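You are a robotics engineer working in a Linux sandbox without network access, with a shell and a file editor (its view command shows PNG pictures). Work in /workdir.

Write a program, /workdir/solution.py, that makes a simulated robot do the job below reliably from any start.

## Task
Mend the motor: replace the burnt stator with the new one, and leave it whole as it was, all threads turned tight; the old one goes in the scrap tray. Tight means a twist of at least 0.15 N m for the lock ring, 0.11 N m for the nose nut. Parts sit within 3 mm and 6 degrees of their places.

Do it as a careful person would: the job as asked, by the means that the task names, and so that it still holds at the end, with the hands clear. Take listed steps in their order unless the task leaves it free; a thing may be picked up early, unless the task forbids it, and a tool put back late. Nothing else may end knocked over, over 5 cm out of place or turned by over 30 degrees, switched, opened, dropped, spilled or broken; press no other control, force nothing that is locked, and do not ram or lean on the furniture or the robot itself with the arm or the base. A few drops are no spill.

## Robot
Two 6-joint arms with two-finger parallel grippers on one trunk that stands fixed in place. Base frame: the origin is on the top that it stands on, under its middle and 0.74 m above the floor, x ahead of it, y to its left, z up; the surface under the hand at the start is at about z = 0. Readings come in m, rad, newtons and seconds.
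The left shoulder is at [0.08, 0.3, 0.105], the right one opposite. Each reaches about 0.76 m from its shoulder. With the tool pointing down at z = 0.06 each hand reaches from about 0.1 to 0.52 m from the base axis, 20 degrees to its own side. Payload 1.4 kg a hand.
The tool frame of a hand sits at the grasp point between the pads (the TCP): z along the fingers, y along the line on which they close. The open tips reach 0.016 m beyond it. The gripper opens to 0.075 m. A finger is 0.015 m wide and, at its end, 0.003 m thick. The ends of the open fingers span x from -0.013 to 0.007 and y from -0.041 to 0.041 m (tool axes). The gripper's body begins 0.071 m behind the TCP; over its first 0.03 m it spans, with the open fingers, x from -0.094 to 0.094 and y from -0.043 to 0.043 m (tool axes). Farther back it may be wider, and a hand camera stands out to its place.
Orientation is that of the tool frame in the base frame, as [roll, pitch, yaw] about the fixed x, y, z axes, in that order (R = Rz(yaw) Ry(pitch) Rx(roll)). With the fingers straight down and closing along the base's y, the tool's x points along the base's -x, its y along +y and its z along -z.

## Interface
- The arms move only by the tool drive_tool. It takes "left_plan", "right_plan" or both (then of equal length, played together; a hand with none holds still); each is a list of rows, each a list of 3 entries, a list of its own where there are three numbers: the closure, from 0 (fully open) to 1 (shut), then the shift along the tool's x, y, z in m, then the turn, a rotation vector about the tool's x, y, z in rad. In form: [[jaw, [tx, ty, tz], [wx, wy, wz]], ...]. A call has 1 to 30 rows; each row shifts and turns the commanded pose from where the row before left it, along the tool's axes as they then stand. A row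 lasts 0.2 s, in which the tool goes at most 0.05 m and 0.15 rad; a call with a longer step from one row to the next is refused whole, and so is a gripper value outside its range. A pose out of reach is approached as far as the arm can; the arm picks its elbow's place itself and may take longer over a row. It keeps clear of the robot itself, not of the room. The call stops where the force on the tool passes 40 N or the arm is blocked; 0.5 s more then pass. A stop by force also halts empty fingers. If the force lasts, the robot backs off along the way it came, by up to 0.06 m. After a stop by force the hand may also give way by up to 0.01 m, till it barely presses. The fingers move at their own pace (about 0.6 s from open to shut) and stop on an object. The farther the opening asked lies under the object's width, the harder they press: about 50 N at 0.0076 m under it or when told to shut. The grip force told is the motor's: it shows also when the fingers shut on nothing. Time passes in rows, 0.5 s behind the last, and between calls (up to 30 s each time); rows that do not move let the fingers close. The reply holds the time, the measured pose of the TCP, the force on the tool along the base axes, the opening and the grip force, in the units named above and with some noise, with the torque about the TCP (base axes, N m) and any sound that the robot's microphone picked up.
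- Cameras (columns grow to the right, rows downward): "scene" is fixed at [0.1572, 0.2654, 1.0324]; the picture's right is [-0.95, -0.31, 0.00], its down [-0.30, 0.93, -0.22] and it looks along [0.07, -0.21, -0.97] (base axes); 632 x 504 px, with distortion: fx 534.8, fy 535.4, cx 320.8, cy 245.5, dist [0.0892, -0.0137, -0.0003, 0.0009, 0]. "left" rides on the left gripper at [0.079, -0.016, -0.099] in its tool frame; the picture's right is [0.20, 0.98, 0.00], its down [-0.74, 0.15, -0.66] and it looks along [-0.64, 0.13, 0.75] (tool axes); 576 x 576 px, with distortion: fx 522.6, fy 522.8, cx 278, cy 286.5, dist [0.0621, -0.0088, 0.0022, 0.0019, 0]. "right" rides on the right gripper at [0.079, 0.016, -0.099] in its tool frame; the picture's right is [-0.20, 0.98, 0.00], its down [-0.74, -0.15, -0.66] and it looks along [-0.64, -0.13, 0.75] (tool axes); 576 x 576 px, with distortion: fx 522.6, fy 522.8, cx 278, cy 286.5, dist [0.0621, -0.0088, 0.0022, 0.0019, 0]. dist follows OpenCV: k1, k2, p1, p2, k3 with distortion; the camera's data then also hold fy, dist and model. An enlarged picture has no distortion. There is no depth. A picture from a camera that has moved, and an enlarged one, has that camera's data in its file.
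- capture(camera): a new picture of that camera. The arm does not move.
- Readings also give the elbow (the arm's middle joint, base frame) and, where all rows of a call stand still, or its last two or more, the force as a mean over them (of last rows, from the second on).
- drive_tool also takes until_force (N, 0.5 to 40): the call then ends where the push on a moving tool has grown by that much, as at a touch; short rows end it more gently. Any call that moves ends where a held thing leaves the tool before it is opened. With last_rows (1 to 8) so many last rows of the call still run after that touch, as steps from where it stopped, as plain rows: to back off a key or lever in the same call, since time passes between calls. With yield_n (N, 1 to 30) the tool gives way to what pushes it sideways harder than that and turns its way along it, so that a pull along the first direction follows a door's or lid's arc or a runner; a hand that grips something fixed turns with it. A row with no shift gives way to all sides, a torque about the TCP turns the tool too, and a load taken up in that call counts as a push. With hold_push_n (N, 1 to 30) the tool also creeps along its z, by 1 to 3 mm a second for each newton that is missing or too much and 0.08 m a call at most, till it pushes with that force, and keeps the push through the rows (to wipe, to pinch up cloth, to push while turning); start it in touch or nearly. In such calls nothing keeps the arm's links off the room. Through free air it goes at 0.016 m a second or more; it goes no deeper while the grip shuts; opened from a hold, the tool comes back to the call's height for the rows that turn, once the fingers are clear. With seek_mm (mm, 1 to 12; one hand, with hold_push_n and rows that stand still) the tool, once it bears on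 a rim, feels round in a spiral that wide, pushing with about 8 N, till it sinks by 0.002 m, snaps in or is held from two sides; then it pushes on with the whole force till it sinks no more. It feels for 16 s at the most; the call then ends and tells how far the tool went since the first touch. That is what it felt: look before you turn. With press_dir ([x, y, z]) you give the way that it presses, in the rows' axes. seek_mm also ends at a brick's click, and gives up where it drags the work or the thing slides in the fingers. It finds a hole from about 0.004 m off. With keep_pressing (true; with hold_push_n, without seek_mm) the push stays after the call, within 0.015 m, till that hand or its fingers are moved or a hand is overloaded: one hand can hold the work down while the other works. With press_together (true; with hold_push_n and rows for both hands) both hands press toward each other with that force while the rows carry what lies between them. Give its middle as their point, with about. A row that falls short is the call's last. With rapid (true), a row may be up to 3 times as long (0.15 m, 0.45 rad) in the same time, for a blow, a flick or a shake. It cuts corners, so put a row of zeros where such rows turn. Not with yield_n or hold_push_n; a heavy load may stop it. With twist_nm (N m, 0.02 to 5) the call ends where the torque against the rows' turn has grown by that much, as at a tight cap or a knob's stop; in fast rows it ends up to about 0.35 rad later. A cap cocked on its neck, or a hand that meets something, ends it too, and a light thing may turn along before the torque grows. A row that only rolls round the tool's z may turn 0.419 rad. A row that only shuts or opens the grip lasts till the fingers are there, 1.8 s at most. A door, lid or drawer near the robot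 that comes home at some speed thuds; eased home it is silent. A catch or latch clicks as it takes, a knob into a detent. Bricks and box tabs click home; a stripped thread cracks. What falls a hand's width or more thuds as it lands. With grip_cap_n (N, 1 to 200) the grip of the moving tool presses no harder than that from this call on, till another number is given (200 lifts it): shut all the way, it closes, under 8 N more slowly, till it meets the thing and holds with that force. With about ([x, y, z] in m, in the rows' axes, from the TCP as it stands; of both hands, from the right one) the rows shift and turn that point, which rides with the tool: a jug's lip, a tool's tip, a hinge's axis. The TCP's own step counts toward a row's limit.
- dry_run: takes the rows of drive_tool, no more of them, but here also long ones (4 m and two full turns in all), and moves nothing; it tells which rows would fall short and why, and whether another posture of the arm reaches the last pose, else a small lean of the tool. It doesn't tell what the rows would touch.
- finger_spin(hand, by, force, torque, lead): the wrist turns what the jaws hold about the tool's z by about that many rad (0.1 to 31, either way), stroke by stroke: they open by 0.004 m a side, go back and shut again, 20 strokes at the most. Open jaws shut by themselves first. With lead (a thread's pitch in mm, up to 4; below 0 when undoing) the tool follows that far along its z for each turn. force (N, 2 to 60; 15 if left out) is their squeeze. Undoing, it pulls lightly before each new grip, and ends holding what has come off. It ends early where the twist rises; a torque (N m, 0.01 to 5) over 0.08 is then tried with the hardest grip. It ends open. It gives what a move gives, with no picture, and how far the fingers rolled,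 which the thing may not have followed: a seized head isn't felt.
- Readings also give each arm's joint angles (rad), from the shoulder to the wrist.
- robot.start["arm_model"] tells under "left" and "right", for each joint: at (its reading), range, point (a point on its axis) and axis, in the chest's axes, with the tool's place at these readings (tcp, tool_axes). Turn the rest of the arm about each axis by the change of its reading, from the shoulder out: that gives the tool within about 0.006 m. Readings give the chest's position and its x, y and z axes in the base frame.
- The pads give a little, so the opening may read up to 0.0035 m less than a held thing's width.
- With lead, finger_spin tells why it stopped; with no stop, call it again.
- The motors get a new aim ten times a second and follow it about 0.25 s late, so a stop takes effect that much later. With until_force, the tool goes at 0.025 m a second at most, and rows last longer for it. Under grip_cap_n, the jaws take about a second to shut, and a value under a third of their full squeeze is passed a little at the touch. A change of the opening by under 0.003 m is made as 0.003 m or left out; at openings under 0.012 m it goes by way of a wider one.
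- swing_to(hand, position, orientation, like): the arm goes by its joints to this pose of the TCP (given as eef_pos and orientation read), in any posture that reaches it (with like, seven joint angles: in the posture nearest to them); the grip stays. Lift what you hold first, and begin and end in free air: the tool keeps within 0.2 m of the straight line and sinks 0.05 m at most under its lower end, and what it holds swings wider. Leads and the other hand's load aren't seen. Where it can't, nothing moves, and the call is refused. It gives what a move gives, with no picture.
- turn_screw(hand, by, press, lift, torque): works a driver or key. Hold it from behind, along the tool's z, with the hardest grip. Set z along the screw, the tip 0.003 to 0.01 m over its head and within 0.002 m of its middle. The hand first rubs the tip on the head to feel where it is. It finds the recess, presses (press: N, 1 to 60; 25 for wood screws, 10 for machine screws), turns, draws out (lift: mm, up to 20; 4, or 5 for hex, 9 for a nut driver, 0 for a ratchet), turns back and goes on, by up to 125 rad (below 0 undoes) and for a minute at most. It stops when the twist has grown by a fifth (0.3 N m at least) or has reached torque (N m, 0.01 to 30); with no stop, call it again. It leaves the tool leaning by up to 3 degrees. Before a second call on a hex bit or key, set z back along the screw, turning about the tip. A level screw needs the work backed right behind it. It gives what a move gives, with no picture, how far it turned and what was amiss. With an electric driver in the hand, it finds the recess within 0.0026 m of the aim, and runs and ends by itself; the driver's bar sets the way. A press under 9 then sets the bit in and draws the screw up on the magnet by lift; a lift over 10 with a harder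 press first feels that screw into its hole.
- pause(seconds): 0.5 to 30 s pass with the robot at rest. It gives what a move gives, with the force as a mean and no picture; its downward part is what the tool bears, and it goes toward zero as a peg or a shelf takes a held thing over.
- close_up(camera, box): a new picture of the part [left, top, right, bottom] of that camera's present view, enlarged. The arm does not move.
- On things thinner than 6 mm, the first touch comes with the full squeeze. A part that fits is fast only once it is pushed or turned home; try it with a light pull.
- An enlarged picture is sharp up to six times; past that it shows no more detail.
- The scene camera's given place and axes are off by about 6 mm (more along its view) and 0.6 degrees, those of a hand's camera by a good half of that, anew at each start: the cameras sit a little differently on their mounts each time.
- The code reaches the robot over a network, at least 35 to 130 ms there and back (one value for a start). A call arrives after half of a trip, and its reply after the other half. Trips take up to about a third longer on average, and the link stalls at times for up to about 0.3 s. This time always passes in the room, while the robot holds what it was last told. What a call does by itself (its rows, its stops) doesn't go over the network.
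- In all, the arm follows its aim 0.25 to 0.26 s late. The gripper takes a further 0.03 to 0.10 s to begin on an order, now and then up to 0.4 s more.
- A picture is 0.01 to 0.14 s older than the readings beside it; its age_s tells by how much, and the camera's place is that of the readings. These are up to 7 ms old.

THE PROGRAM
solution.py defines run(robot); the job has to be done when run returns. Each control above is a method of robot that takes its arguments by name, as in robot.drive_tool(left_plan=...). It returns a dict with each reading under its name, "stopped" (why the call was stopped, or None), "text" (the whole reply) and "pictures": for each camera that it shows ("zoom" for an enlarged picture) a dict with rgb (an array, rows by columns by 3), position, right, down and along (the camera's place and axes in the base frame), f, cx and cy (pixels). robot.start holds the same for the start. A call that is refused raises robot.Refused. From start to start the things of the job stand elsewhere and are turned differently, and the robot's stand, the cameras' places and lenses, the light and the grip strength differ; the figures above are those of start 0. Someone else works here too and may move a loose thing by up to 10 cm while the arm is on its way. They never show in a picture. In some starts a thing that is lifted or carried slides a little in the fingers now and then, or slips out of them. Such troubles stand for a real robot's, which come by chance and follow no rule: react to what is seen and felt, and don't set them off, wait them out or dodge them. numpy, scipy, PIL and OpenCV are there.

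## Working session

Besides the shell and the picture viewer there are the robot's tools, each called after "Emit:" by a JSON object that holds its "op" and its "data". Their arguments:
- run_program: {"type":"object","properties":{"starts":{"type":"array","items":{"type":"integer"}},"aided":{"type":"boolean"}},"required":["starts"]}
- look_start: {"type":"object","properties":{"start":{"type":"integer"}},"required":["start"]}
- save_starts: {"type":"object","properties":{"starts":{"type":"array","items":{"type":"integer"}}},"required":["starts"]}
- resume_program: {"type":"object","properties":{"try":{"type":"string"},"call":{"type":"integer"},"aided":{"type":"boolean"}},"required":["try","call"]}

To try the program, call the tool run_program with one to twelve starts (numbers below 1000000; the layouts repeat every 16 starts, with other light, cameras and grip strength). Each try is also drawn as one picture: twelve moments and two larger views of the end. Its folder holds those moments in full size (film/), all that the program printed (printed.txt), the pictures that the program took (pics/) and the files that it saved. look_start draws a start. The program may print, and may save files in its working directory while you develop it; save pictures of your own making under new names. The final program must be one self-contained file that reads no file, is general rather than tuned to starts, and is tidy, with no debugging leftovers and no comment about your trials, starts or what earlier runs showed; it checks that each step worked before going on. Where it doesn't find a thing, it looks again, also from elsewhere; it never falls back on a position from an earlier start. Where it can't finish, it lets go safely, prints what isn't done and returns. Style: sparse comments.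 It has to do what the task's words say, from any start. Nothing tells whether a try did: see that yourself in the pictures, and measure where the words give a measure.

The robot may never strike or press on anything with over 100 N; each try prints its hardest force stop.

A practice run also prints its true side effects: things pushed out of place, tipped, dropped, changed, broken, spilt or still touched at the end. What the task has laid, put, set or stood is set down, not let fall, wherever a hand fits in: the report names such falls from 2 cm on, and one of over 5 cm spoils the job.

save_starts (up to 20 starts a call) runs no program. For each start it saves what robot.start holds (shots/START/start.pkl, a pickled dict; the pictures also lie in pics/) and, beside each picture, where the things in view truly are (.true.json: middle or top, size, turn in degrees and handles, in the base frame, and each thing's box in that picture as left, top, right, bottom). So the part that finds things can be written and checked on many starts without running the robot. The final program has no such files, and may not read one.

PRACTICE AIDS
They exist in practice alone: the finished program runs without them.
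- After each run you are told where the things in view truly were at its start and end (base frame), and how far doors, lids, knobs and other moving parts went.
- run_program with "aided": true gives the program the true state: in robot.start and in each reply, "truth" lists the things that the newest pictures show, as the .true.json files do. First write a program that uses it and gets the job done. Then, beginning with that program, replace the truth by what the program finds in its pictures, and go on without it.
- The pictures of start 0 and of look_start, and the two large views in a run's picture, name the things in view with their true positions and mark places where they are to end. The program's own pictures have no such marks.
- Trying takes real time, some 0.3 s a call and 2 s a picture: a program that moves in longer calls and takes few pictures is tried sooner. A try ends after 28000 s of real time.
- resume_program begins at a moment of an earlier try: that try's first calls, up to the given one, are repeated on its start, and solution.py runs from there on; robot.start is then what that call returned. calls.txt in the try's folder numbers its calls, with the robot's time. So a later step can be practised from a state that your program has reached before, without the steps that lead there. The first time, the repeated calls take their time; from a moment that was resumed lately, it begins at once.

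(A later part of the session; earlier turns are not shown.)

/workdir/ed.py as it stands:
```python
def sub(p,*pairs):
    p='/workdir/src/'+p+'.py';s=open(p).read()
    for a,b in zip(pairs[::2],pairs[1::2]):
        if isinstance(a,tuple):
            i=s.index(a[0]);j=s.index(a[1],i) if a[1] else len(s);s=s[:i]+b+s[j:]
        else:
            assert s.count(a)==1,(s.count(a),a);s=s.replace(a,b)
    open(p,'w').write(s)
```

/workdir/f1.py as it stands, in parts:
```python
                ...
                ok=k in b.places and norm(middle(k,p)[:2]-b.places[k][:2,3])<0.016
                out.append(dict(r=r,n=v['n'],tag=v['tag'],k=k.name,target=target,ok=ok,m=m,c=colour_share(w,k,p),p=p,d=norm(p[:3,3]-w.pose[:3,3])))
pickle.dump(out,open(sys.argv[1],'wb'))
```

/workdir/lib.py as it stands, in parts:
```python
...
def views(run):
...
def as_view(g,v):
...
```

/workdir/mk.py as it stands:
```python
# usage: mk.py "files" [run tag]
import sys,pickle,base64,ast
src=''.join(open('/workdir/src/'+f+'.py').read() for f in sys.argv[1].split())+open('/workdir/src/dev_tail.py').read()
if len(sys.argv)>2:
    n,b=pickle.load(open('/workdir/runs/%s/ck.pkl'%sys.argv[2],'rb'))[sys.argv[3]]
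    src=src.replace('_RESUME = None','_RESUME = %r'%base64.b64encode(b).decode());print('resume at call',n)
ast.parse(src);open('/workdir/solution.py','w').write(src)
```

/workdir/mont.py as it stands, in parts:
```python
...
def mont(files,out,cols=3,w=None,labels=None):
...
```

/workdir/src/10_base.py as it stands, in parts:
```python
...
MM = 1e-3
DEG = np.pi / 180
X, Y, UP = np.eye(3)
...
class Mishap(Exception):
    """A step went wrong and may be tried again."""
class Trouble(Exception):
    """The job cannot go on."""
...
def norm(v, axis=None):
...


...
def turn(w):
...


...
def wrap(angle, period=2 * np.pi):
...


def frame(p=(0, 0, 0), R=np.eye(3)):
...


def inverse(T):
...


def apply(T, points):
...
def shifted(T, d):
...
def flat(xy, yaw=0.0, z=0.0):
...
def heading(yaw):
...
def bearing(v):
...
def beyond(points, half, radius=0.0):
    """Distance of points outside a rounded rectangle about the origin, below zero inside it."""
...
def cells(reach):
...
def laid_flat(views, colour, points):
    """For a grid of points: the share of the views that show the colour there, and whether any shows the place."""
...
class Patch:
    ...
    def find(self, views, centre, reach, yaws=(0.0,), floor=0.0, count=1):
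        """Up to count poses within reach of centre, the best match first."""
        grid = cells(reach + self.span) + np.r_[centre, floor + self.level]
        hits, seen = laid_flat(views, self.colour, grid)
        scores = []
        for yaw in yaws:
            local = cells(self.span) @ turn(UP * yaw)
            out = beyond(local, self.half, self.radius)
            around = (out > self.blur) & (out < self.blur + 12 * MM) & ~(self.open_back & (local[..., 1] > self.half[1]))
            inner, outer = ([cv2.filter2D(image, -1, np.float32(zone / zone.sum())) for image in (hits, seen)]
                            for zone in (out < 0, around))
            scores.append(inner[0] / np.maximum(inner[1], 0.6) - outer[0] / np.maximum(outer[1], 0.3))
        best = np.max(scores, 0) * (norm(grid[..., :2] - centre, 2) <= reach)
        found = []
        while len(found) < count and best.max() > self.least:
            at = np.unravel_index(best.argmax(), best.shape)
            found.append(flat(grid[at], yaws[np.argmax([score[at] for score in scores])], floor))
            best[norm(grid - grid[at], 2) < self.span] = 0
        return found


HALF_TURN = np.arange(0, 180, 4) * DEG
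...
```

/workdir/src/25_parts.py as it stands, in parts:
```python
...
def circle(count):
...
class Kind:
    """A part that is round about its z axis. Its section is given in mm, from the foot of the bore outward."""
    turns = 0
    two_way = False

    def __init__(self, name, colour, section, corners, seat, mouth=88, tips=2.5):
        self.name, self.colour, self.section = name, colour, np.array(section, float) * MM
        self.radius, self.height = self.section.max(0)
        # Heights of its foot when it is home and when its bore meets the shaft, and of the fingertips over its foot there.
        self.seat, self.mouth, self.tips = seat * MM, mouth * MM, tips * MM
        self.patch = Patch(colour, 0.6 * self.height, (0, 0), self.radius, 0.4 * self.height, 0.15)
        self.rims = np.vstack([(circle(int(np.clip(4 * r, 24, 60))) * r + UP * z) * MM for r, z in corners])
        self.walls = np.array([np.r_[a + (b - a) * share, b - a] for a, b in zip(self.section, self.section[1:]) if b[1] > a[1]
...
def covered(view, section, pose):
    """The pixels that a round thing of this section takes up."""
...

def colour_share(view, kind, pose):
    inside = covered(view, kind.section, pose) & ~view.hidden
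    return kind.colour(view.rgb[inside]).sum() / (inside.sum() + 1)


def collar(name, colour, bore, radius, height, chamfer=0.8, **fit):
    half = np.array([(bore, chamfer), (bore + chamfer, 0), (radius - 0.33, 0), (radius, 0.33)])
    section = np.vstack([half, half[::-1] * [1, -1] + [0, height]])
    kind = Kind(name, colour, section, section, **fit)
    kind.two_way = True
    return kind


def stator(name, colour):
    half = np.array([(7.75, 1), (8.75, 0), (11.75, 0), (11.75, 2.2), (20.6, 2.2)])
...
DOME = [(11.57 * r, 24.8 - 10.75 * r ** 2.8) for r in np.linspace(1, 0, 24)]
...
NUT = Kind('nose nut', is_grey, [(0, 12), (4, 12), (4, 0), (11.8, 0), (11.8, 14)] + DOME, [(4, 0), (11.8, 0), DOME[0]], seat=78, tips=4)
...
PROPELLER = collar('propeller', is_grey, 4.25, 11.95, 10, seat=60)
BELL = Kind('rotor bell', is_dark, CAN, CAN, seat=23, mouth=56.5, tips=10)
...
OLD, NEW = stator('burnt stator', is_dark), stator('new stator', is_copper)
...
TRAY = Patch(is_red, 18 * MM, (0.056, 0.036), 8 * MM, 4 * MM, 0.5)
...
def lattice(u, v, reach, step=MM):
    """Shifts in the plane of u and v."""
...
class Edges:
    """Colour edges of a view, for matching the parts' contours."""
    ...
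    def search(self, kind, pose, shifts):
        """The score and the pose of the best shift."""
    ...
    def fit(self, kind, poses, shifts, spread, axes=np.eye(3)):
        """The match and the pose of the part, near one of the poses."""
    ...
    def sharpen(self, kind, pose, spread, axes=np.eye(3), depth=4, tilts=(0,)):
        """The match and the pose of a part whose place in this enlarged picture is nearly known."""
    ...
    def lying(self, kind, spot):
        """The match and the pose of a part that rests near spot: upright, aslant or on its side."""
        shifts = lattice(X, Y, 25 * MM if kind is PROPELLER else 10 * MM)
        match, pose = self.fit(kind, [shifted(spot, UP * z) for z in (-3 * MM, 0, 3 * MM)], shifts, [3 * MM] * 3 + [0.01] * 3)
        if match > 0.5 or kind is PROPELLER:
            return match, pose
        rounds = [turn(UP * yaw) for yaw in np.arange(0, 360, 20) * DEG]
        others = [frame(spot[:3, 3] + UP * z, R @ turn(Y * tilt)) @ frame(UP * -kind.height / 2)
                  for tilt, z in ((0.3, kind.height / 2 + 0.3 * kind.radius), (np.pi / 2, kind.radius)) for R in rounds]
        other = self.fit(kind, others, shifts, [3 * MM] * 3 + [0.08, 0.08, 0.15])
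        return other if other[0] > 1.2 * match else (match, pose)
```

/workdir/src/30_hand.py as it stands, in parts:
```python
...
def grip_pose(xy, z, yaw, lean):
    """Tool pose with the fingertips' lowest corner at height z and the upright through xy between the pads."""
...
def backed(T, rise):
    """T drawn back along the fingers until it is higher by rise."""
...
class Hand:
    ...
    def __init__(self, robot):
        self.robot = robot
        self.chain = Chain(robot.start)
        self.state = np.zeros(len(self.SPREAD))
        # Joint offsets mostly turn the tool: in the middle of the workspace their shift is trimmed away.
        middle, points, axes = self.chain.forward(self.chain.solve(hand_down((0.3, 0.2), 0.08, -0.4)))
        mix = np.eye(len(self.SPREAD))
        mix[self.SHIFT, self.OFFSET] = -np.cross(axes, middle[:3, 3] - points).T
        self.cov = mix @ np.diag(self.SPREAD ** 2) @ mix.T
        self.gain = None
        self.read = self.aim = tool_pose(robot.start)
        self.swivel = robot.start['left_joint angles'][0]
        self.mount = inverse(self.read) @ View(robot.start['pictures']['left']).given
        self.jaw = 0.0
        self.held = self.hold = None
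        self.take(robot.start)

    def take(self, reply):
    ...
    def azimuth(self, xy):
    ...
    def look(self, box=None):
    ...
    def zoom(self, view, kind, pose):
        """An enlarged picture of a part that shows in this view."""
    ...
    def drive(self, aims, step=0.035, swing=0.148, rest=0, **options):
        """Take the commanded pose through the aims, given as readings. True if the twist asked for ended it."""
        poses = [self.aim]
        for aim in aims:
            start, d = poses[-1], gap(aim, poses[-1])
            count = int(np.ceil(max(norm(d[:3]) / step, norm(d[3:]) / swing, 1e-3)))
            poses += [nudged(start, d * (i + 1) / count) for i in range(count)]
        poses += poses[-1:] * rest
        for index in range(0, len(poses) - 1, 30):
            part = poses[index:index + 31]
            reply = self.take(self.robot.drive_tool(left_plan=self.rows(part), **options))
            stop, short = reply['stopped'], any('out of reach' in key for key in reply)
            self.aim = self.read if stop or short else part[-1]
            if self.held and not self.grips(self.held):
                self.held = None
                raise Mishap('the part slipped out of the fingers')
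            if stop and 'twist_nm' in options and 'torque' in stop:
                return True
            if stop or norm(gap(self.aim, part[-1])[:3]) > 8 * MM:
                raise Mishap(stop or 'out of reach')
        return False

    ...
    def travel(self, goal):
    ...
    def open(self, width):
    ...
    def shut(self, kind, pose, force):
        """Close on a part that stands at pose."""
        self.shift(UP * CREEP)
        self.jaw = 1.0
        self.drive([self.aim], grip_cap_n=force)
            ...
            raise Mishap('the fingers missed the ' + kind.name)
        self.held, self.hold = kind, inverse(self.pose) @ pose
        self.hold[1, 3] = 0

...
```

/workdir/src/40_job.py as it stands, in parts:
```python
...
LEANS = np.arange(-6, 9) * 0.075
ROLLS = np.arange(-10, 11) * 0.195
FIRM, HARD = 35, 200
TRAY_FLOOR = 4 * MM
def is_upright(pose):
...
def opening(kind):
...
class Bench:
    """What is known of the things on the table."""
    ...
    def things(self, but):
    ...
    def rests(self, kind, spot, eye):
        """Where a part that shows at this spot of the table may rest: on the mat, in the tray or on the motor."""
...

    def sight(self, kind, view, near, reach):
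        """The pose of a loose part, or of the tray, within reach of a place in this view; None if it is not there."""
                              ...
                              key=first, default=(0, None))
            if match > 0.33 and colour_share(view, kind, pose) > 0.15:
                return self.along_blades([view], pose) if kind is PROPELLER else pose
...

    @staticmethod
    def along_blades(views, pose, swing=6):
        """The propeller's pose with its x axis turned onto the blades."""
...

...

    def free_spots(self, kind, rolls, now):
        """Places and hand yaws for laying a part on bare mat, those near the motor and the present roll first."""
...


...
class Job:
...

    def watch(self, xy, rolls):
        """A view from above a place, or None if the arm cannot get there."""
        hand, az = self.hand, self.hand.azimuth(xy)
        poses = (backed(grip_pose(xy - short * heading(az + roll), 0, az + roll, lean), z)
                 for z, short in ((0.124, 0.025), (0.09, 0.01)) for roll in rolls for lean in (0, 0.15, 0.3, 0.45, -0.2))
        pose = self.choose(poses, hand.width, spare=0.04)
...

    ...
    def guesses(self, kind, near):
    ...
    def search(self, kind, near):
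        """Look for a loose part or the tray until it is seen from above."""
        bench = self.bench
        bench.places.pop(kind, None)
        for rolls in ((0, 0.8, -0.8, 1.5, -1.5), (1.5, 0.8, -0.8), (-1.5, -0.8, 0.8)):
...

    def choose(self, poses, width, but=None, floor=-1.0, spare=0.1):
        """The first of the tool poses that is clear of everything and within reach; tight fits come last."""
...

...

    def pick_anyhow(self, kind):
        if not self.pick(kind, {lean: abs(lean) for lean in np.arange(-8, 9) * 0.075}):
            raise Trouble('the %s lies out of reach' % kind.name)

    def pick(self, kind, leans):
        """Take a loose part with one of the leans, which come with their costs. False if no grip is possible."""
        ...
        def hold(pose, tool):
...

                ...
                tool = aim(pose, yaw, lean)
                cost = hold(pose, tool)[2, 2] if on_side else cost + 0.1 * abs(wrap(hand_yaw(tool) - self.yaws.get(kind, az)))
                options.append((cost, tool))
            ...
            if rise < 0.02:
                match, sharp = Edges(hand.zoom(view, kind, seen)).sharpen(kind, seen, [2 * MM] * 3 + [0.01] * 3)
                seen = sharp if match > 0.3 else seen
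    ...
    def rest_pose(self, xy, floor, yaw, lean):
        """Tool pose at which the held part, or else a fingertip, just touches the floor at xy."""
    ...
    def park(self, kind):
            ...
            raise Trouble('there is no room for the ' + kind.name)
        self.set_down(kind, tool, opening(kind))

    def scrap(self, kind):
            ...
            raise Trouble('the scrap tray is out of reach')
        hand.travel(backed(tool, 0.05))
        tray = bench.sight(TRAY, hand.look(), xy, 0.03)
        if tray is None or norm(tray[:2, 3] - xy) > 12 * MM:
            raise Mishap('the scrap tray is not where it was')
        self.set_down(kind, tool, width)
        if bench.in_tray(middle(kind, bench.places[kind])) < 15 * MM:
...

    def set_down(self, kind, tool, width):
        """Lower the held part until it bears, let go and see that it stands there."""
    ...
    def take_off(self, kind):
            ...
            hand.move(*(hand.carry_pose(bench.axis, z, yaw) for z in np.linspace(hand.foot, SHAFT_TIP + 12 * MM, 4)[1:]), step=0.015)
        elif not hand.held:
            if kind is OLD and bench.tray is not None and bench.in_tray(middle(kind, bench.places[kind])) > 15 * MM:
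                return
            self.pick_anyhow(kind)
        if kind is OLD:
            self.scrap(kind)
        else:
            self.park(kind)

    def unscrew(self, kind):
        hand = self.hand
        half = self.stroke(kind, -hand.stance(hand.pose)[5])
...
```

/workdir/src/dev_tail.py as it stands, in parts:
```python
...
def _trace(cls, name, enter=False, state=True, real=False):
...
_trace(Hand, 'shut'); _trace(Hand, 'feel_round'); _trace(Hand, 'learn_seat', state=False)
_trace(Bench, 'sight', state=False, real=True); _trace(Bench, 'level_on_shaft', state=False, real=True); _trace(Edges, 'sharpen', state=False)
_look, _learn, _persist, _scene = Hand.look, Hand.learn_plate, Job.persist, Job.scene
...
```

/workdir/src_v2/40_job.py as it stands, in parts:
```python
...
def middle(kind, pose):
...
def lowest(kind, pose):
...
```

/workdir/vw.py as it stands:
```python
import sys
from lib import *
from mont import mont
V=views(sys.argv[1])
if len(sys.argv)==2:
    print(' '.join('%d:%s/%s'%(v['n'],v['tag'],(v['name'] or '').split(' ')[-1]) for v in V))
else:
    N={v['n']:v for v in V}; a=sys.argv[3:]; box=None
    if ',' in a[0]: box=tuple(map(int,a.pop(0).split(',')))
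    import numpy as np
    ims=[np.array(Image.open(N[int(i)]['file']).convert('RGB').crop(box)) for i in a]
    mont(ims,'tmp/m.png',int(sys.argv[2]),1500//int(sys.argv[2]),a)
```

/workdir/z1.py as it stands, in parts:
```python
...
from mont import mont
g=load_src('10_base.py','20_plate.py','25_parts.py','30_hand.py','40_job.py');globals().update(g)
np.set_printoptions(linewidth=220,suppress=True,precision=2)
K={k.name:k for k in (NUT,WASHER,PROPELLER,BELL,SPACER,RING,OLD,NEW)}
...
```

```bash
cd /workdir && python3 - <<'E'
from ed import sub
sub('10_base', """        best = np.max(scores, 0) * (norm(grid[..., :2] - centre, 2) <= reach)
""","""        away = norm(grid[..., :2] - centre, 2) / reach
        best = (np.max(scores, 0) - 0.03 * away) * (away <= 1)
""")
sub('25_parts', ('def colour_share','def collar'), '''def colour_shares(view, kind, pose):
    """How much of the part's colour shows inside its outline, and how much just round it."""
    outside = ~covered(view, kind.section, pose)
    away = ndimage.distance_transform_edt(outside) * norm(pose[:3, 3] - view.pose[:3, 3]) / view.f[0]
    zones = (~outside, (away > 1.5 * MM) & (away < 4.5 * MM))
    return [kind.colour(view.rgb[zone & ~view.hidden]).sum() / ((zone & ~view.hidden).sum() + 1) for zone in zones]


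def merit(view, kind, match, pose):
    """A match of edges, weighed with the colours."""
    inside, around = colour_shares(view, kind, pose)
    return match + kind.ragged - around * (kind is not PROPELLER) - 3 * max(0.28 - inside, 0)


''', '''    turns = 0
    two_way = False
''','''    turns = ragged = 0
    two_way = False
''','''    kind.two_way = True
    return kind


DOME''','''    kind.two_way, kind.ragged = True, 0.17
    return kind


DOME''', ('        """The match and the pose of a part that rests near spot',None), '''        """The match and the pose of a part that rests near spot: upright, aslant, on its side or on its head."""
        shifts = lattice(X, Y, 25 * MM if kind is PROPELLER else 10 * MM)
        match, pose = self.fit(kind, [shifted(spot, UP * z) for z in (-3 * MM, 0, 3 * MM)], shifts, [3 * MM] * 3 + [0.01] * 3)
        if match + kind.ragged > 0.8 or kind is PROPELLER:
            return match, pose
        fits = [(1.15 * match, match, pose)]
        for tilt in (0.3, np.pi / 2) + (np.pi,) * (kind is BELL):
            poses = [frame(R=turn(UP * yaw) @ turn(Y * tilt)) @ frame(UP * -kind.height / 2) for yaw in np.arange(0, 360, 15) * DEG]
            poses = [shifted(pose, spot[:3, 3] - UP * lowest(kind, pose)) for pose in poses]
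            match, pose = self.fit(kind, poses, shifts, [3 * MM] * 3 + [0.08, 0.08, 0.15])
            fits.append((match, match, pose))
        return max(fits, key=first)[1:]
''')
sub('30_hand','''        self.held = self.hold = None
''','''        self.held = self.hold = None
        self.dropped = False
''','''                self.held = None
                raise''','''                self.held, self.dropped = None, True
                raise''','''        self.held, self.hold = kind, inverse(self.pose) @ pose
''','''        self.held, self.hold, self.dropped = kind, inverse(self.pose) @ pose, False
''')
sub('40_job', ('    def sight(','    @staticmethod'), '''    def hide_held(self, view):
        hand = self.hand
        if hand.held:
            view.hidden |= covered(view, hand.held.section * [1.2, 1], hand.pose @ hand.hold)
        return view

    def sight(self, kind, view, near, reach, least=0.45):
        """The pose of a loose part, or of the tray, within reach of a place in this view; None if it is not there."""
        if kind is TRAY:
            return next(iter(TRAY.find([self.hide_held(view)], near, reach, HALF_TURN)), None)
        for other, pose in self.things(kind):
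            view.hidden |= covered(view, other.section, pose)
        edges, found = Edges(view), [(least, None)]
        for spot in kind.patch.find([view], near, reach, HALF_TURN if kind is PROPELLER else (0.0,), count=3):
            for rest in self.rests(kind, spot, view.pose[:3, 3]):
                match, pose = edges.lying(kind, rest)
                found.append((merit(view, kind, match, pose), pose))
        pose = max(found, key=first)[1]
        return self.along_blades([view], pose) if kind is PROPELLER and pose is not None else pose

''','colour_share(view, kind, pose) > 0.15','colour_shares(view, kind, pose)[0] > 0.15',
'''    def watch(self, xy, rolls):
        """A view from above a place, or None if the arm cannot get there."""
        hand, az = self.hand, self.hand.azimuth(xy)
        poses = (backed(grip_pose(xy - short * heading(az + roll), 0, az + roll, lean), z)
                 for z, short in ((0.124, 0.025), (0.09, 0.01)) for roll''','''    def watch(self, xy, rolls, short=0.025):
        """A view from above and a little short of a place, or None if the arm cannot get there."""
        hand, az = self.hand, self.hand.azimuth(xy)
        poses = (backed(grip_pose(xy - (short - on) * heading(az + roll), 0, az + roll, lean), z)
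                 for z, on in ((0.124, 0), (0.09, 0.015)) for roll''',
('        bench = self.bench\n        bench.places.pop(kind, None)','    def choose'),'''        self.bench.places.pop(kind, None)
        for least, rolls in ((0.68, (0, 0.8, -0.8, 1.5, -1.5)), (0.58, (1.5, 0.8, -0.8)), (0.45, (-1.5, -0.8, 0.8))):
            tried = []
            for guess in self.guesses(kind, near):
                if all(norm(guess - xy) > 15 * MM for xy in tried):
                    tried.append(guess)
                    if self.look_for(kind, guess, rolls, least):
                        return
        raise Trouble('the %s cannot be found' % ('scrap tray' if kind is TRAY else kind.name))

    def look_for(self, kind, guess, rolls, least):
        bench = self.bench
        view = self.watch(guess, rolls, 0.06 if kind is TRAY else 0.025)
        pose = view and bench.sight(kind, view, guess, 0.12, least)
        if pose is None:
            return False
        if kind is TRAY:
            bench.tray = pose
        elif self.closely(kind, view, pose)[0] + kind.ragged > least - 0.15:
            bench.places[kind] = pose
        return kind is TRAY or kind in bench.places

    def closely(self, kind, view, pose):
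        """The match and the pose of a loose part in an enlarged picture."""
        spread = [2 * MM] * 3 + [0.01 if is_upright(pose) else 0.05] * 3
        return Edges(self.hand.zoom(view, kind, pose)).sharpen(kind, pose, spread)

''', 'Edges(hand.zoom(view, kind, seen)).sharpen(kind, seen, [2 * MM] * 3 + [0.01] * 3)','self.closely(kind, view, seen)',
"raise Trouble('the %s lies out of reach' % kind.name)","raise Mishap('the %s lies out of reach' % kind.name)",
"""    def pick_anyhow(self, kind):
        if not self.pick(kind, {lean: abs(lean) for lean in np.arange(-8, 9) * 0.075}):
""","""    def pick_anyhow(self, kind):
        if not self.pick(kind, ANY_LEAN):
""", "ROLLS = np","ANY_LEAN = {lean: abs(lean) for lean in np.arange(-8, 12) * 0.075}\nROLLS = np",
"cost = hold(pose, tool)[2, 2] if on_side else cost +","cost = hold(pose, tool)[2, 2] if on_side or pose[2, 2] < 0 else cost +",
"""        self.set_down(kind, tool, opening(kind))
""","""        hand.travel(backed(tool, 0.05))
        if not self.bench.still_bare(hand.look(), kind, tool @ hand.hold):
            raise Mishap('something lies in the way')
        self.set_down(kind, tool, opening(kind))
""",
'''    def free_spots(''','''    def still_bare(self, view, kind, pose):
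        """Whether this view shows only mat where the part is to stand; if not, the map is put right."""
        for other, place in self.things(kind):
            view.hidden |= covered(view, other.section * [1.2, 1], place)
        mat, seen = laid_flat([self.hide_held(view)], is_mat, self.MAP)
        near = norm((self.MAP - middle(kind, pose))[..., :2], 2) < kind.radius + 15 * MM
        taken = near & (cv2.blur(seen - mat, (3, 3)) > 0.9)
        self.bare &= ~taken
        return not taken.any()

    def free_spots(''',
('''        elif not hand.held:
            if kind is OLD''','''        if kind is OLD:
            self.scrap'''),'''        elif not hand.held:
            pose = bench.places[kind]
            in_tray = bench.tray is not None and bench.in_tray(middle(kind, pose)) > 15 * MM
            if kind is OLD and in_tray:
                if not (hand.dropped and self.pick(kind, ANY_LEAN)):
                    return
            elif kind is not OLD and not in_tray and lowest(kind, pose) < 4 * MM and abs(pose[2, 2]) > 0.99:
                return
            else:
                self.pick_anyhow(kind)
''')
sub('dev_tail',"_trace(Bench, 'sight'","_trace(Bench, 'still_bare', state=False); _trace(Bench, 'sight'")
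E
grep -n "def scrap" -A22 src/40_job.py; cat > t1.py <<'E'
from z1 import *
class H: pass
for r,ns in (('022_start0',(255,258,261,265)),('022_start22',(249,252,255,286)),('022_start16',(267,270,273))):
  V={v['n']:v for v in views(r)}
  for n in ns:
    v=V[n];w=as_view(g,v);h=H();h.held=OLD;h.pose=v['tool'];h.hold=v['hold'];b=Bench(h);t=v['truth']['scrap tray'];c=np.array(t['centre'][:2])
    print(r,n,v['tag'],t['yaw']%180,[None if p is None else ((p[:2,3]-c)*1e3,round(bearing(p[:2,0])/DEG)) for p in (b.sight(TRAY,as_view(g,v),c+d,0.12 if v['tag']=='watch' else 0.03) for d in ([0,0],[.015,.01],[-.01,.015]))])
E
python3 t1.py
```

```text
412:    def scrap(self, kind):
413-        hand, bench = self.hand, self.bench
414-        self.search(TRAY, None if bench.tray is None else bench.tray[:2, 3])
415-        xy, width = bench.tray[:2, 3], 2 * kind.radius + 12 * MM
416-        options = sorted((abs(tip) + 0.1 * abs(roll), roll, tip) for roll in ROLLS for tip in (0, 0.15, 0.3, -0.15, -0.3))
417-        lean = wrap(hand.lean, np.pi / 2)
418-        tool = self.choose((self.rest_pose(xy, TRAY_FLOOR, hand.azimuth(xy) + roll, lean + tip) for _, roll, tip in options), width)
419-        if tool is None:
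420-            raise Trouble('the scrap tray is out of reach')
421-        hand.travel(backed(tool, 0.05))
422-        tray = bench.sight(TRAY, hand.look(), xy, 0.03)
423-        if tray is None or norm(tray[:2, 3] - xy) > 12 * MM:
424-            raise Mishap('the scrap tray is not where it was')
425-        self.set_down(kind, tool, width)
426-        if bench.in_tray(middle(kind, bench.places[kind])) < 15 * MM:
427-            raise Mishap('the %s is not in the tray' % kind.name)
428-
429-    def set_down(self, kind, tool, width):
430-        """Lower the held part until it bears, let go and see that it stands there."""
431-        hand, bench = self.hand, self.bench
432-        hand.travel(shifted(tool, UP * 12 * MM))
433-        for step in np.array([14, 4, 4, 4]) * MM:
434-            if hand.shift(UP * -step, step=0.005) > 2 * MM - step:
022_start0 255 watch 133.0 [(array([ 2., -6.]), 140), (array([ 1., -6.]), 136), (array([ 2., -7.]), 136)]
022_start0 258 scrap 133.0 [(array([  8., -10.]), 132), (array([ 9., -8.]), 136), (array([ 8., -9.]), 132)]
022_start0 261 watch 133.0 [None, None, None]
022_start0 265 watch 133.0 [(array([-2., -4.]), 136), (array([ 1., -6.]), 136), (array([-14.,   9.]), 136)]
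022_start22 249 watch 126.0 [(array([ 0., -4.]), 128), (array([-3.,  0.]), 128), (array([-10.,   9.]), 128)]
022_start22 252 scrap 126.0 [(array([ 0., -8.]), 124), (array([-1., -8.]), 124), (array([ 0., -7.]), 124)]
022_start22 255 watch 126.0 [(array([-2.,  4.]), 132), (array([-1.,  4.]), 132), (array([-6., 11.]), 136)]
022_start22 286 scrap 126.0 [(array([ 0., -2.]), 124), (array([ 1., -4.]), 124), (array([ 0., -3.]), 124)]
022_start16 267 watch 133.0 [(array([-8.,  0.]), 132), (array([-3., -6.]), 132), (array([-6., -3.]), 132)]
022_start16 270 scrap 133.0 [(array([ 2., -8.]), 132), (array([ 3., -6.]), 136), (array([ 2., -7.]), 132)]
022_start16 273 watch 133.0 [(array([-8.,  8.]), 136), (array([ 1., 20.]), 164), (array([ 0., 21.]), 164)]
```

```bash
cd /workdir && python3 - <<'E'
from ed import sub
sub('25_parts','8 * MM, 4 * MM, 0.5)','8 * MM, 4 * MM, 0.35)')
sub('40_job','0.06 if kind is TRAY','0.045 if kind is TRAY')
E
python3 t1.py | sed -n 3p; python3 - <<'E'
from z1 import *
V={v['n']:v for v in views('022_start0')}
v=V[261];w=as_view(g,v);w.hidden|=covered(w,OLD.section*[1.2,1],v['tool']@v['hold'])
G=cells(0.12)+[0.168,-0.098,0.018];a,b=laid_flat([w],is_red,G)
print(a.sum()*4,(b*(beyond(apply(inverse(flat((.168,-.104),133*DEG)),G),TRAY.half,TRAY.radius)<0)).sum()*4,128*88)
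E
sed -i 's/colour_share(w,k,p)/merit(w,k,m,p)/' f1.py; cat > f2.py <<'E'
import pickle,numpy as np
np.set_printoptions(precision=2,suppress=True,linewidth=200)
O=pickle.load(open('tmp/f1a.pkl','rb'))+pickle.load(open('tmp/f1b.pkl','rb'))
for k in sorted({o['k'] for o in O}):
    t=[o for o in O if o['k']==k and o['ok'] and o['target']];f=[o for o in O if o['k']==k and not o['ok']]
    print(k,'true',np.sort([o['c'] for o in t])[:5],'tilted',sum(o['p'][2,2]<.99 for o in t),'false',[(o['r'][9:],o['n'],'%.2f'%o['c']) for o in sorted(f,key=lambda o:-o['c'])[:4]])
E
time (python3 f1.py tmp/f1a.pkl 022_start1 022_start22 022_start0 & python3 f1.py tmp/f1b.pkl 022_start16 022_start13 022_start23; wait); python3 f2.py
```

```text
022_start0 261 watch 133.0 [(array([-2., 22.]), 8), (array([ 1., 22.]), 0), (array([-4., 21.]), 12)]
4163.426 3032.0469 11264
brass spacer true [0.82 0.85 0.86 0.87 0.87] tilted 0 false [('16', 483, '0.58'), ('16', 348, '0.52'), ('22', 255, '0.45'), ('1', 188, '0.40')]
burnt stator true [0.79 0.8  0.82 0.83 0.84] tilted 0 false [('23', 210, '0.68'), ('22', 305, '0.66'), ('23', 582, '0.62'), ('16', 444, '0.62')]
lock ring true [0.84 0.85 0.85 0.85 0.86] tilted 0 false [('16', 273, '0.36'), ('23', 495, '0.27'), ('0', 291, '0.27'), ('16', 378, '0.26')]
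new stator true [0.77 0.77 0.79 0.8  0.81] tilted 0 false []
nose nut true [0.77 0.86 0.87 0.87 0.89] tilted 0 false [('16', 292, '0.72'), ('16', 397, '0.70'), ('22', 289, '0.66'), ('16', 190, '0.64')]
propeller true [0.76 0.77 0.78 0.78 0.79] tilted 0 false [('23', 276, '0.47'), ('13', 468, '0.38'), ('22', 477, '0.32'), ('16', 450, '0.32')]
propeller washer true [0.82 0.88 0.89 0.91 0.91] tilted 0 false []
rotor bell true [0.71 0.83 0.83 0.83 0.84] tilted 0 false [('23', 611, '0.41'), ('23', 287, '0.36'), ('22', 302, '0.33'), ('1', 344, '0.30')]
real	2m8.745s
user	3m44.639s
sys	0m0.545s
```

```bash
cd /workdir && python3 - <<'E'
from ed import sub
sub('25_parts','8 * MM, 4 * MM, 0.35)','8 * MM, 4 * MM, 0.5)')
sub('40_job',', 0.045 if kind is TRAY else 0.025','',
'''    def watch(self, xy, rolls, short=0.025):
        """A view from above and a little short of a place, or None if the arm cannot get there."""
        hand, az = self.hand, self.hand.azimuth(xy)
        poses = (backed(grip_pose(xy - (short - on) * heading(az + roll), 0, az + roll, lean), z)
                 for z, on in ((0.124, 0), (0.09, 0.015)) for roll''','''    def watch(self, xy, rolls):
        """A view from above a place, or None if the arm cannot get there."""
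        hand, az = self.hand, self.hand.azimuth(xy)
        poses = (backed(grip_pose(xy - short * heading(az + roll), 0, az + roll, lean), z)
                 for z, short in ((0.124, 0.025), (0.09, 0.01)) for roll''',
('        self.search(TRAY, None if','        self.set_down(kind, tool, width)'),'''        width, lean = 2 * kind.radius + 12 * MM, wrap(hand.lean, np.pi / 2)
        options = sorted((abs(tip) + 0.1 * abs(roll), roll, tip) for roll in ROLLS for tip in (0, 0.15, 0.3, -0.15, -0.3))
        if bench.tray is None:
            self.search(TRAY, None)
        for _ in range(4):
            xy = bench.tray[:2, 3]
            poses = (self.rest_pose(xy, TRAY_FLOOR, hand.azimuth(xy) + roll, lean + tip) for _, roll, tip in options)
            tool = self.choose(poses, width)
            if tool is None:
                raise Trouble('the scrap tray is out of reach')
            hand.travel(backed(tool, 0.05))
            tray = bench.sight(TRAY, hand.look(), xy, 0.03)
            if tray is None:
                self.search(TRAY, xy)
                continue
            bench.tray = tray
            if norm(tray[:2, 3] - xy) < 7 * MM:
                break
        else:
            raise Mishap('the scrap tray is not where it was')
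''')
E
python3 mk.py "10_base 20_plate 25_parts 30_hand 40_job"
```

```text
(no output)
```

Emit:
{"op": "run_program", "data": {"starts": [16,1,23,32,33,34,37,41], "aided": true}}

```text
start 16: the program ran to its end; ended at 249 s after 181 calls; force stops 0; side effects: none; picture: runs/023_start16/film.png
truly, at the start (base frame, m): new stator middle [0.19, 0.178, 0.007], turned 155.0 degrees; rotor bell middle [0.325, 0.099, 0.041], turned -135.0 degrees; long propeller middle [0.325, 0.099, 0.065], turned -135.0 degrees; propeller washer middle [0.325, 0.099, 0.074], turned -135.0 degrees; nose nut middle [0.325, 0.099, 0.091], turned -135.0 degrees; burnt stator middle [0.325, 0.099, 0.029], turned -135.0 degrees; scrap tray top [0.168, -0.098, 0.004], turned -47.0 degrees; scrap tray middle [0.168, -0.098, 0.013], turned -47.0 degrees; leaflet middle [0.558, -0.138, 0.133], turned -121.0 degrees
truly, at the end (base frame, m): new stator middle [0.19, 0.178, 0.007], turned 155.0 degrees; rotor bell middle [0.325, 0.099, 0.041], turned -135.0 degrees; long propeller middle [0.342, 0.49, 0.005], turned -171.0 degrees; propeller washer middle [0.288, 0.242, 0.004], turned -130.0 degrees; lock ring middle [0.325, 0.099, 0.04], turned -135.0 degrees; nose nut middle [0.264, 0.178, 0.013], turned -41.0 degrees; burnt stator middle [0.325, 0.099, 0.029], turned -135.0 degrees; scrap tray top [0.168, -0.098, 0.004], turned -47.0 degrees; scrap tray middle [0.168, -0.098, 0.013], turned -47.0 degrees; leaflet middle [0.558, -0.138, 0.133], turned -121.0 degrees
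Stopped: there is no room for the propeller. Not done: take off the propeller, take off the rotor bell, take off the brass spacer, take off the lock ring, take off the burnt stator, put on the new stator, put on the lock ring, put on the brass spacer, put on the rotor bell, put on the propeller, put on the propeller washer, put on the nose nut.

start 1: the program ran to its end; ended at 243 s after 174 calls; force stops 0; side effects: none; picture: runs/023_start1/film.png
truly, at the start (base frame, m): new stator middle [0.186, 0.123, 0.007], turned 135.0 degrees; rotor bell middle [0.396, 0.17, 0.041], turned -135.0 degrees; long propeller middle [0.396, 0.17, 0.065], turned -135.0 degrees; propeller washer middle [0.396, 0.17, 0.074], turned -135.0 degrees; nose nut middle [0.396, 0.17, 0.091], turned -135.0 degrees; burnt stator middle [0.396, 0.17, 0.029], turned -135.0 degrees; scrap tray top [0.326, -0.001, 0.004], turned -147.0 degrees; scrap tray middle [0.326, -0.001, 0.013], turned -147.0 degrees; leaflet middle [0.638, -0.055, 0.133], turned -121.0 degrees
truly, at the end (base frame, m): new stator middle [0.186, 0.123, 0.007], turned 135.0 degrees; rotor bell middle [0.396, 0.17, 0.041], turned -135.0 degrees; long propeller middle [0.316, 0.517, 0.005], turned -140.0 degrees; nose nut middle [0.315, 0.233, 0.013], turned -66.0 degrees; burnt stator middle [0.396, 0.17, 0.029], turned -135.0 degrees; scrap tray top [0.326, -0.001, 0.004], turned -147.0 degrees; scrap tray middle [0.326, -0.001, 0.013], turned -147.0 degrees; leaflet middle [0.638, -0.055, 0.133], turned -121.0 degrees
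Stopped: there is no room for the propeller. Not done: take off the propeller, take off the rotor bell, take off the brass spacer, take off the lock ring, take off the burnt stator, put on the new stator, put on the lock ring, put on the brass spacer, put on the rotor bell, put on the propeller, put on the propeller washer, put on the nose nut.

start 23: the program ran to its end; ended at 286 s after 219 calls; force stops 0; side effects: none; picture: runs/023_start23/film.png
truly, at the start (base frame, m): new stator middle [0.433, -0.046, 0.007], turned 9.0 degrees; rotor bell middle [0.45, 0.09, 0.041], turned 180.0 degrees; long propeller middle [0.45, 0.09, 0.065], turned -180.0 degrees; propeller washer middle [0.45, 0.09, 0.074], turned -180.0 degrees; nose nut middle [0.45, 0.09, 0.091], turned 180.0 degrees; burnt stator middle [0.45, 0.09, 0.029], turned -180.0 degrees; scrap tray top [0.22, 0.01, 0.004], turned -180.0 degrees; leaflet middle [0.557, -0.281, 0.133], turned -175.0 degrees; scrap tray middle [0.22, 0.01, 0.013], turned -180.0 degrees
truly, at the end (base frame, m): new stator middle [0.433, -0.046, 0.007], turned 9.0 degrees; rotor bell middle [0.45, 0.09, 0.041], turned 180.0 degrees; long propeller middle [0.393, 0.356, 0.005], turned 144.0 degrees; propeller washer middle [0.317, 0.192, 0.004], turned 179.0 degrees; lock ring middle [0.45, 0.09, 0.04], turned -180.0 degrees; nose nut middle [0.383, 0.188, 0.013], turned -54.0 degrees; burnt stator middle [0.45, 0.09, 0.029], turned -180.0 degrees; scrap tray top [0.22, 0.01, 0.004], turned -180.0 degrees; leaflet middle [0.557, -0.281, 0.133], turned -175.0 degrees; scrap tray middle [0.22, 0.01, 0.013], turned -180.0 degrees
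Stopped: there is no room for the propeller. Not done: take off the propeller, take off the rotor bell, take off the brass spacer, take off the lock ring, take off the burnt stator, put on the new stator, put on the lock ring, put on the brass spacer, put on the rotor bell, put on the propeller, put on the propeller washer, put on the nose nut.

start 32: the program ran to its end; ended at 257 s after 180 calls; force stops 0; side effects: none; picture: runs/023_start32/film.png
truly, at the start (base frame, m): new stator middle [0.19, 0.178, 0.007], turned 155.0 degrees; rotor bell middle [0.325, 0.099, 0.041], turned -135.0 degrees; long propeller middle [0.325, 0.099, 0.065], turned -135.0 degrees; propeller washer middle [0.325, 0.099, 0.074], turned -135.0 degrees; lock ring middle [0.325, 0.099, 0.04], turned -135.0 degrees; nose nut middle [0.325, 0.099, 0.091], turned -135.0 degrees; scrap tray top [0.168, -0.098, 0.004], turned -47.0 degrees; scrap tray middle [0.168, -0.098, 0.013], turned -47.0 degrees; leaflet middle [0.558, -0.138, 0.133], turned -121.0 degrees
truly, at the end (base frame, m): new stator middle [0.19, 0.178, 0.007], turned 155.0 degrees; rotor bell middle [0.325, 0.099, 0.041], turned -135.0 degrees; long propeller middle [0.374, 0.479, 0.005], turned 161.0 degrees; lock ring middle [0.325, 0.099, 0.04], turned -135.0 degrees; nose nut middle [0.307, 0.217, 0.013], turned -29.0 degrees; burnt stator middle [0.325, 0.099, 0.029], turned -135.0 degrees; scrap tray top [0.168, -0.098, 0.004], turned -47.0 degrees; scrap tray middle [0.168, -0.098, 0.013], turned -47.0 degrees; leaflet middle [0.558, -0.138, 0.133], turned -121.0 degrees
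Stopped: there is no room for the propeller. Not done: take off the propeller, take off the rotor bell, take off the brass spacer, take off the lock ring, take off the burnt stator, put on the new stator, put on the lock ring, put on the brass spacer, put on the rotor bell, put on the propeller, put on the propeller washer, put on the nose nut.

start 33: the program ran to its end; ended at 247 s after 172 calls; force stops 0; side effects: none; picture: runs/023_start33/film.png
truly, at the start (base frame, m): new stator middle [0.186, 0.123, 0.007], turned 135.0 degrees; rotor bell middle [0.396, 0.17, 0.041], turned -135.0 degrees; long propeller middle [0.396, 0.17, 0.065], turned -135.0 degrees; propeller washer middle [0.396, 0.17, 0.074], turned -135.0 degrees; nose nut middle [0.396, 0.17, 0.091], turned -135.0 degrees; scrap tray top [0.326, -0.001, 0.004], turned -147.0 degrees; scrap tray middle [0.326, -0.001, 0.013], turned -147.0 degrees; leaflet middle [0.638, -0.055, 0.133], turned -121.0 degrees
truly, at the end (base frame, m): new stator middle [0.186, 0.123, 0.007], turned 135.0 degrees; rotor bell middle [0.396, 0.17, 0.041], turned -135.0 degrees; long propeller middle [0.38, 0.468, 0.005], turned -42.0 degrees; propeller washer middle [0.361, 0.299, 0.004], turned -113.0 degrees; lock ring middle [0.396, 0.17, 0.04], turned -135.0 degrees; nose nut middle [0.313, 0.231, 0.013], turned -68.0 degrees; burnt stator middle [0.396, 0.17, 0.029], turned -135.0 degrees; scrap tray top [0.326, -0.001, 0.004], turned -147.0 degrees; scrap tray middle [0.326, -0.001, 0.013], turned -147.0 degrees; leaflet middle [0.638, -0.055, 0.133], turned -121.0 degrees
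Stopped: there is no room for the propeller. Not done: take off the propeller, take off the rotor bell, take off the brass spacer, take off the lock ring, take off the burnt stator, put on the new stator, put on the lock ring, put on the brass spacer, put on the rotor bell, put on the propeller, put on the propeller washer, put on the nose nut.

start 34: the program ran to its end; ended at 254 s after 172 calls; force stops 0; side effects: none; picture: runs/023_start34/film.png
truly, at the start (base frame, m): new stator middle [0.197, 0.255, 0.007], turned 24.0 degrees; rotor bell middle [0.361, 0.205, 0.041], turned -135.0 degrees; long propeller middle [0.361, 0.205, 0.065], turned -135.0 degrees; propeller washer middle [0.361, 0.205, 0.074], turned -135.0 degrees; nose nut middle [0.361, 0.205, 0.091], turned -135.0 degrees; burnt stator middle [0.361, 0.205, 0.029], turned -135.0 degrees; scrap tray top [0.291, 0.025, 0.004], turned 115.0 degrees; scrap tray middle [0.291, 0.025, 0.013], turned 115.0 degrees; leaflet middle [0.608, -0.011, 0.133], turned -128.0 degrees
truly, at the end (base frame, m): new stator middle [0.197, 0.255, 0.007], turned 24.0 degrees; rotor bell middle [0.361, 0.205, 0.041], turned -135.0 degrees; long propeller middle [0.338, 0.5, 0.005], turned -166.0 degrees; lock ring middle [0.361, 0.205, 0.04], turned -135.0 degrees; nose nut middle [0.322, 0.315, 0.013], turned -48.0 degrees; burnt stator middle [0.361, 0.205, 0.029], turned -135.0 degrees; scrap tray top [0.291, 0.025, 0.004], turned 115.0 degrees; scrap tray middle [0.291, 0.025, 0.013], turned 115.0 degrees; leaflet middle [0.608, -0.011, 0.133], turned -128.0 degrees
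Stopped: there is no room for the propeller. Not done: take off the propeller, take off the rotor bell, take off the brass spacer, take off the lock ring, take off the burnt stator, put on the new stator, put on the lock ring, put on the brass spacer, put on the rotor bell, put on the propeller, put on the propeller washer, put on the nose nut.

start 37: the program ran to its end; ended at 260 s after 177 calls; force stops 0; side effects: none; picture: runs/023_start37/film.png
truly, at the start (base frame, m): new stator middle [0.122, 0.021, 0.007], turned 151.0 degrees; rotor bell middle [0.361, 0.205, 0.041], turned -135.0 degrees; long propeller middle [0.361, 0.205, 0.065], turned -135.0 degrees; propeller washer middle [0.361, 0.205, 0.074], turned -135.0 degrees; lock ring middle [0.361, 0.205, 0.04], turned -135.0 degrees; nose nut middle [0.361, 0.205, 0.091], turned -135.0 degrees; burnt stator middle [0.361, 0.205, 0.029], turned -135.0 degrees; scrap tray top [0.255, -0.014, 0.004], turned -135.0 degrees; leaflet middle [0.611, 0.046, 0.133], turned -148.0 degrees; scrap tray middle [0.255, -0.014, 0.013], turned -135.0 degrees
truly, at the end (base frame, m): new stator middle [0.122, 0.021, 0.007], turned 151.0 degrees; rotor bell middle [0.361, 0.205, 0.041], turned -135.0 degrees; long propeller middle [0.227, 0.508, 0.005], turned -152.0 degrees; scrap tray top [0.255, -0.014, 0.004], turned -135.0 degrees; scrap tray middle [0.255, -0.014, 0.013], turned -135.0 degrees; leaflet middle [0.611, 0.046, 0.133], turned -148.0 degrees
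Stopped: there is no room for the propeller. Not done: take off the propeller, take off the rotor bell, take off the brass spacer, take off the lock ring, take off the burnt stator, put on the new stator, put on the lock ring, put on the brass spacer, put on the rotor bell, put on the propeller, put on the propeller washer, put on the nose nut.

start 41: the program ran to its end; ended at 42 s after 51 calls; force stops 0; side effects: none; picture: runs/023_start41/film.png
truly, at the start (base frame, m): new stator middle [0.399, 0.135, 0.007], turned -145.0 degrees; rotor bell middle [0.29, 0.134, 0.041], turned -135.0 degrees; long propeller middle [0.29, 0.134, 0.065], turned -135.0 degrees; propeller washer middle [0.29, 0.134, 0.074], turned -135.0 degrees; lock ring middle [0.29, 0.134, 0.04], turned -135.0 degrees; nose nut middle [0.29, 0.134, 0.091], turned -135.0 degrees; burnt stator middle [0.29, 0.134, 0.029], turned -135.0 degrees; scrap tray top [0.184, -0.085, 0.004], turned -135.0 degrees; leaflet middle [0.464, -0.159, 0.133], turned -123.0 degrees; scrap tray middle [0.184, -0.085, 0.013], turned -135.0 degrees
truly, at the end (base frame, m): new stator middle [0.399, 0.135, 0.007], turned -145.0 degrees; rotor bell middle [0.29, 0.134, 0.041], turned -135.0 degrees; long propeller middle [0.29, 0.134, 0.065], turned -135.0 degrees; propeller washer middle [0.29, 0.134, 0.074], turned -135.0 degrees; lock ring middle [0.29, 0.134, 0.04], turned -135.0 degrees; nose nut middle [0.29, 0.134, 0.091], turned -135.0 degrees; burnt stator middle [0.29, 0.134, 0.029], turned -135.0 degrees; scrap tray top [0.184, -0.085, 0.004], turned -135.0 degrees; leaflet middle [0.464, -0.159, 0.133], turned -123.0 degrees; scrap tray middle [0.184, -0.085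, 0.013], turned -135.0 degrees
Stopped: the fingertips or the motor cannot be made out. Not done: take off the nose nut, take off the propeller washer, take off the propeller, take off the rotor bell, take off the brass spacer, take off the lock ring, take off the burnt stator, put on the new stator, put on the lock ring, put on the brass spacer, put on the rotor bell, put on the propeller, put on the propeller washer, put on the nose nut.
```

```bash
cd /workdir && python3 - <<'E'
from ed import sub
sub('25_parts','''class Kind:''','''def lathe(section):
    return np.vstack([circle(20) * r + UP * z for r, z in section])


class Kind:''','''        self.rims = np''','''        self.hull, self.bulk = lathe(self.section), lathe(self.section * [1.15, 1.1])
        self.rims = np''','''def covered(view, section, pose):
    """The pixels that a round thing of this section takes up."""
    points = apply(pose, np.vstack([circle(20) * r + UP * z for r, z in section]))
''','''def covered(view, hull, pose):
    """The pixels that a convex thing takes up."""
    points = apply(pose, hull)
''','~covered(view, kind.section, pose)','~covered(view, kind.hull, pose)',
'''NUT.turns,''','''PROPELLER.bulk = np.mgrid[-120:120:25j, -22:22:2j, -2:14:2j].reshape(3, -1).T * MM
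NUT.turns,''')
sub('40_job',('    def hide_held','    def sight('),'''    def hide_known(self, view, but):
        """Mask the held part and every other whose place is known."""
        hand = self.hand
        for kind, pose in self.things(but) + ([(hand.held, hand.pose @ hand.hold)] if hand.held else []):
            view.hidden |= covered(view, kind.bulk, pose)
        return view

''','''        if kind is TRAY:
            return next(iter(TRAY.find([self.hide_held(view)], near, reach, HALF_TURN)), None)
        for other, pose in self.things(kind):
            view.hidden |= covered(view, other.section, pose)
''','''        self.hide_known(view, kind)
        if kind is TRAY:
            return next(iter(TRAY.find([view], near, reach, HALF_TURN)), None)
''','''        for other, place in self.things(kind):
            view.hidden |= covered(view, other.section * [1.2, 1], place)
        mat, seen = laid_flat([self.hide_held(view)], is_mat, self.MAP)''','''        mat, seen = laid_flat([self.hide_known(view, kind)], is_mat, self.MAP)''',
'covered(view, [(radius, top + MM), (radius, end)], self.hand.motor)','covered(view, lathe([(radius, top + MM), (radius, end)]), self.hand.motor)')
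E
cat > b1.py <<'E'
from z1 import *
class H: pass
ims=[]
for r in sys.argv[1:]:
  out=[]
  for v in views(r):
    if v['tag']!='park': continue
    k=K[v['name']];h=H();h.held=k;h.pose=v['tool'];h.hold=v['hold'];h.motor=v['motor'];b=Bench(h);b.stack={};w=as_view(g,v)
    ok=b.still_bare(w,k,backed(h.pose,-0.05)@h.hold);out.append('%s:%d'%(k.name[-3:],ok))
    if not ok or (k is PROPELLER and len(ims)<1):
        im=np.clip(w.rgb,0,255).astype(np.uint8);im[w.hidden]//=2;ims.append(im)
  print(r,*out)
mont(ims[:6],'tmp/m.png',3,400)
E
python3 b1.py 023_start16 023_start1 023_start23 023_start32 023_start33 023_start34 023_start37; cut -c1-150 runs/023_start41/say.txt | grep -v dry_run; python3 vw.py 023_start41
```

```text
023_start16 nut:1 her:1 ler:1 ler:1 ler:1 ler:1 ler:1
023_start1 nut:1 her:1 ler:1 ler:1 ler:1
023_start23 nut:1 her:1 ler:1 ler:1 ler:1
023_start32 nut:1 her:1 ler:1 ler:1 ler:1 ler:1 ler:1
023_start33 nut:1 her:1 ler:1 ler:1
023_start34 nut:1 her:1 ler:1 ler:1
023_start37 nut:1 her:1 ler:1 ler:1 ler:1 ler:1
#0 t0 survey()
#19 t11  learn_seat(.) -> False  
#37 t21  learn_seat(.) -> False  
#49 t35  learn_seat(.) -> False  
#49 t35  ** Trouble in survey(): the fingertips or the motor cannot be made out | tcp[147.9 130.1 150.4] r-1.50 l0.00 w74.9 tw0.08
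#49 t35 retire()
#51 t41 real 65 cpu 1 calls 51
1:scene/nut 4:sweep/nut 7:sweep/nut 10:sweep/nut 13:sweep/nut 16:sweep/nut 19:sweep/nut 22:sweep/nut 25:sweep/nut 28:sweep/nut 31:sweep/nut 34:sweep/nut 37:sweep/nut 40:sweep/nut 43:sweep/nut 46:sweep/nut 49:sweep/nut
```

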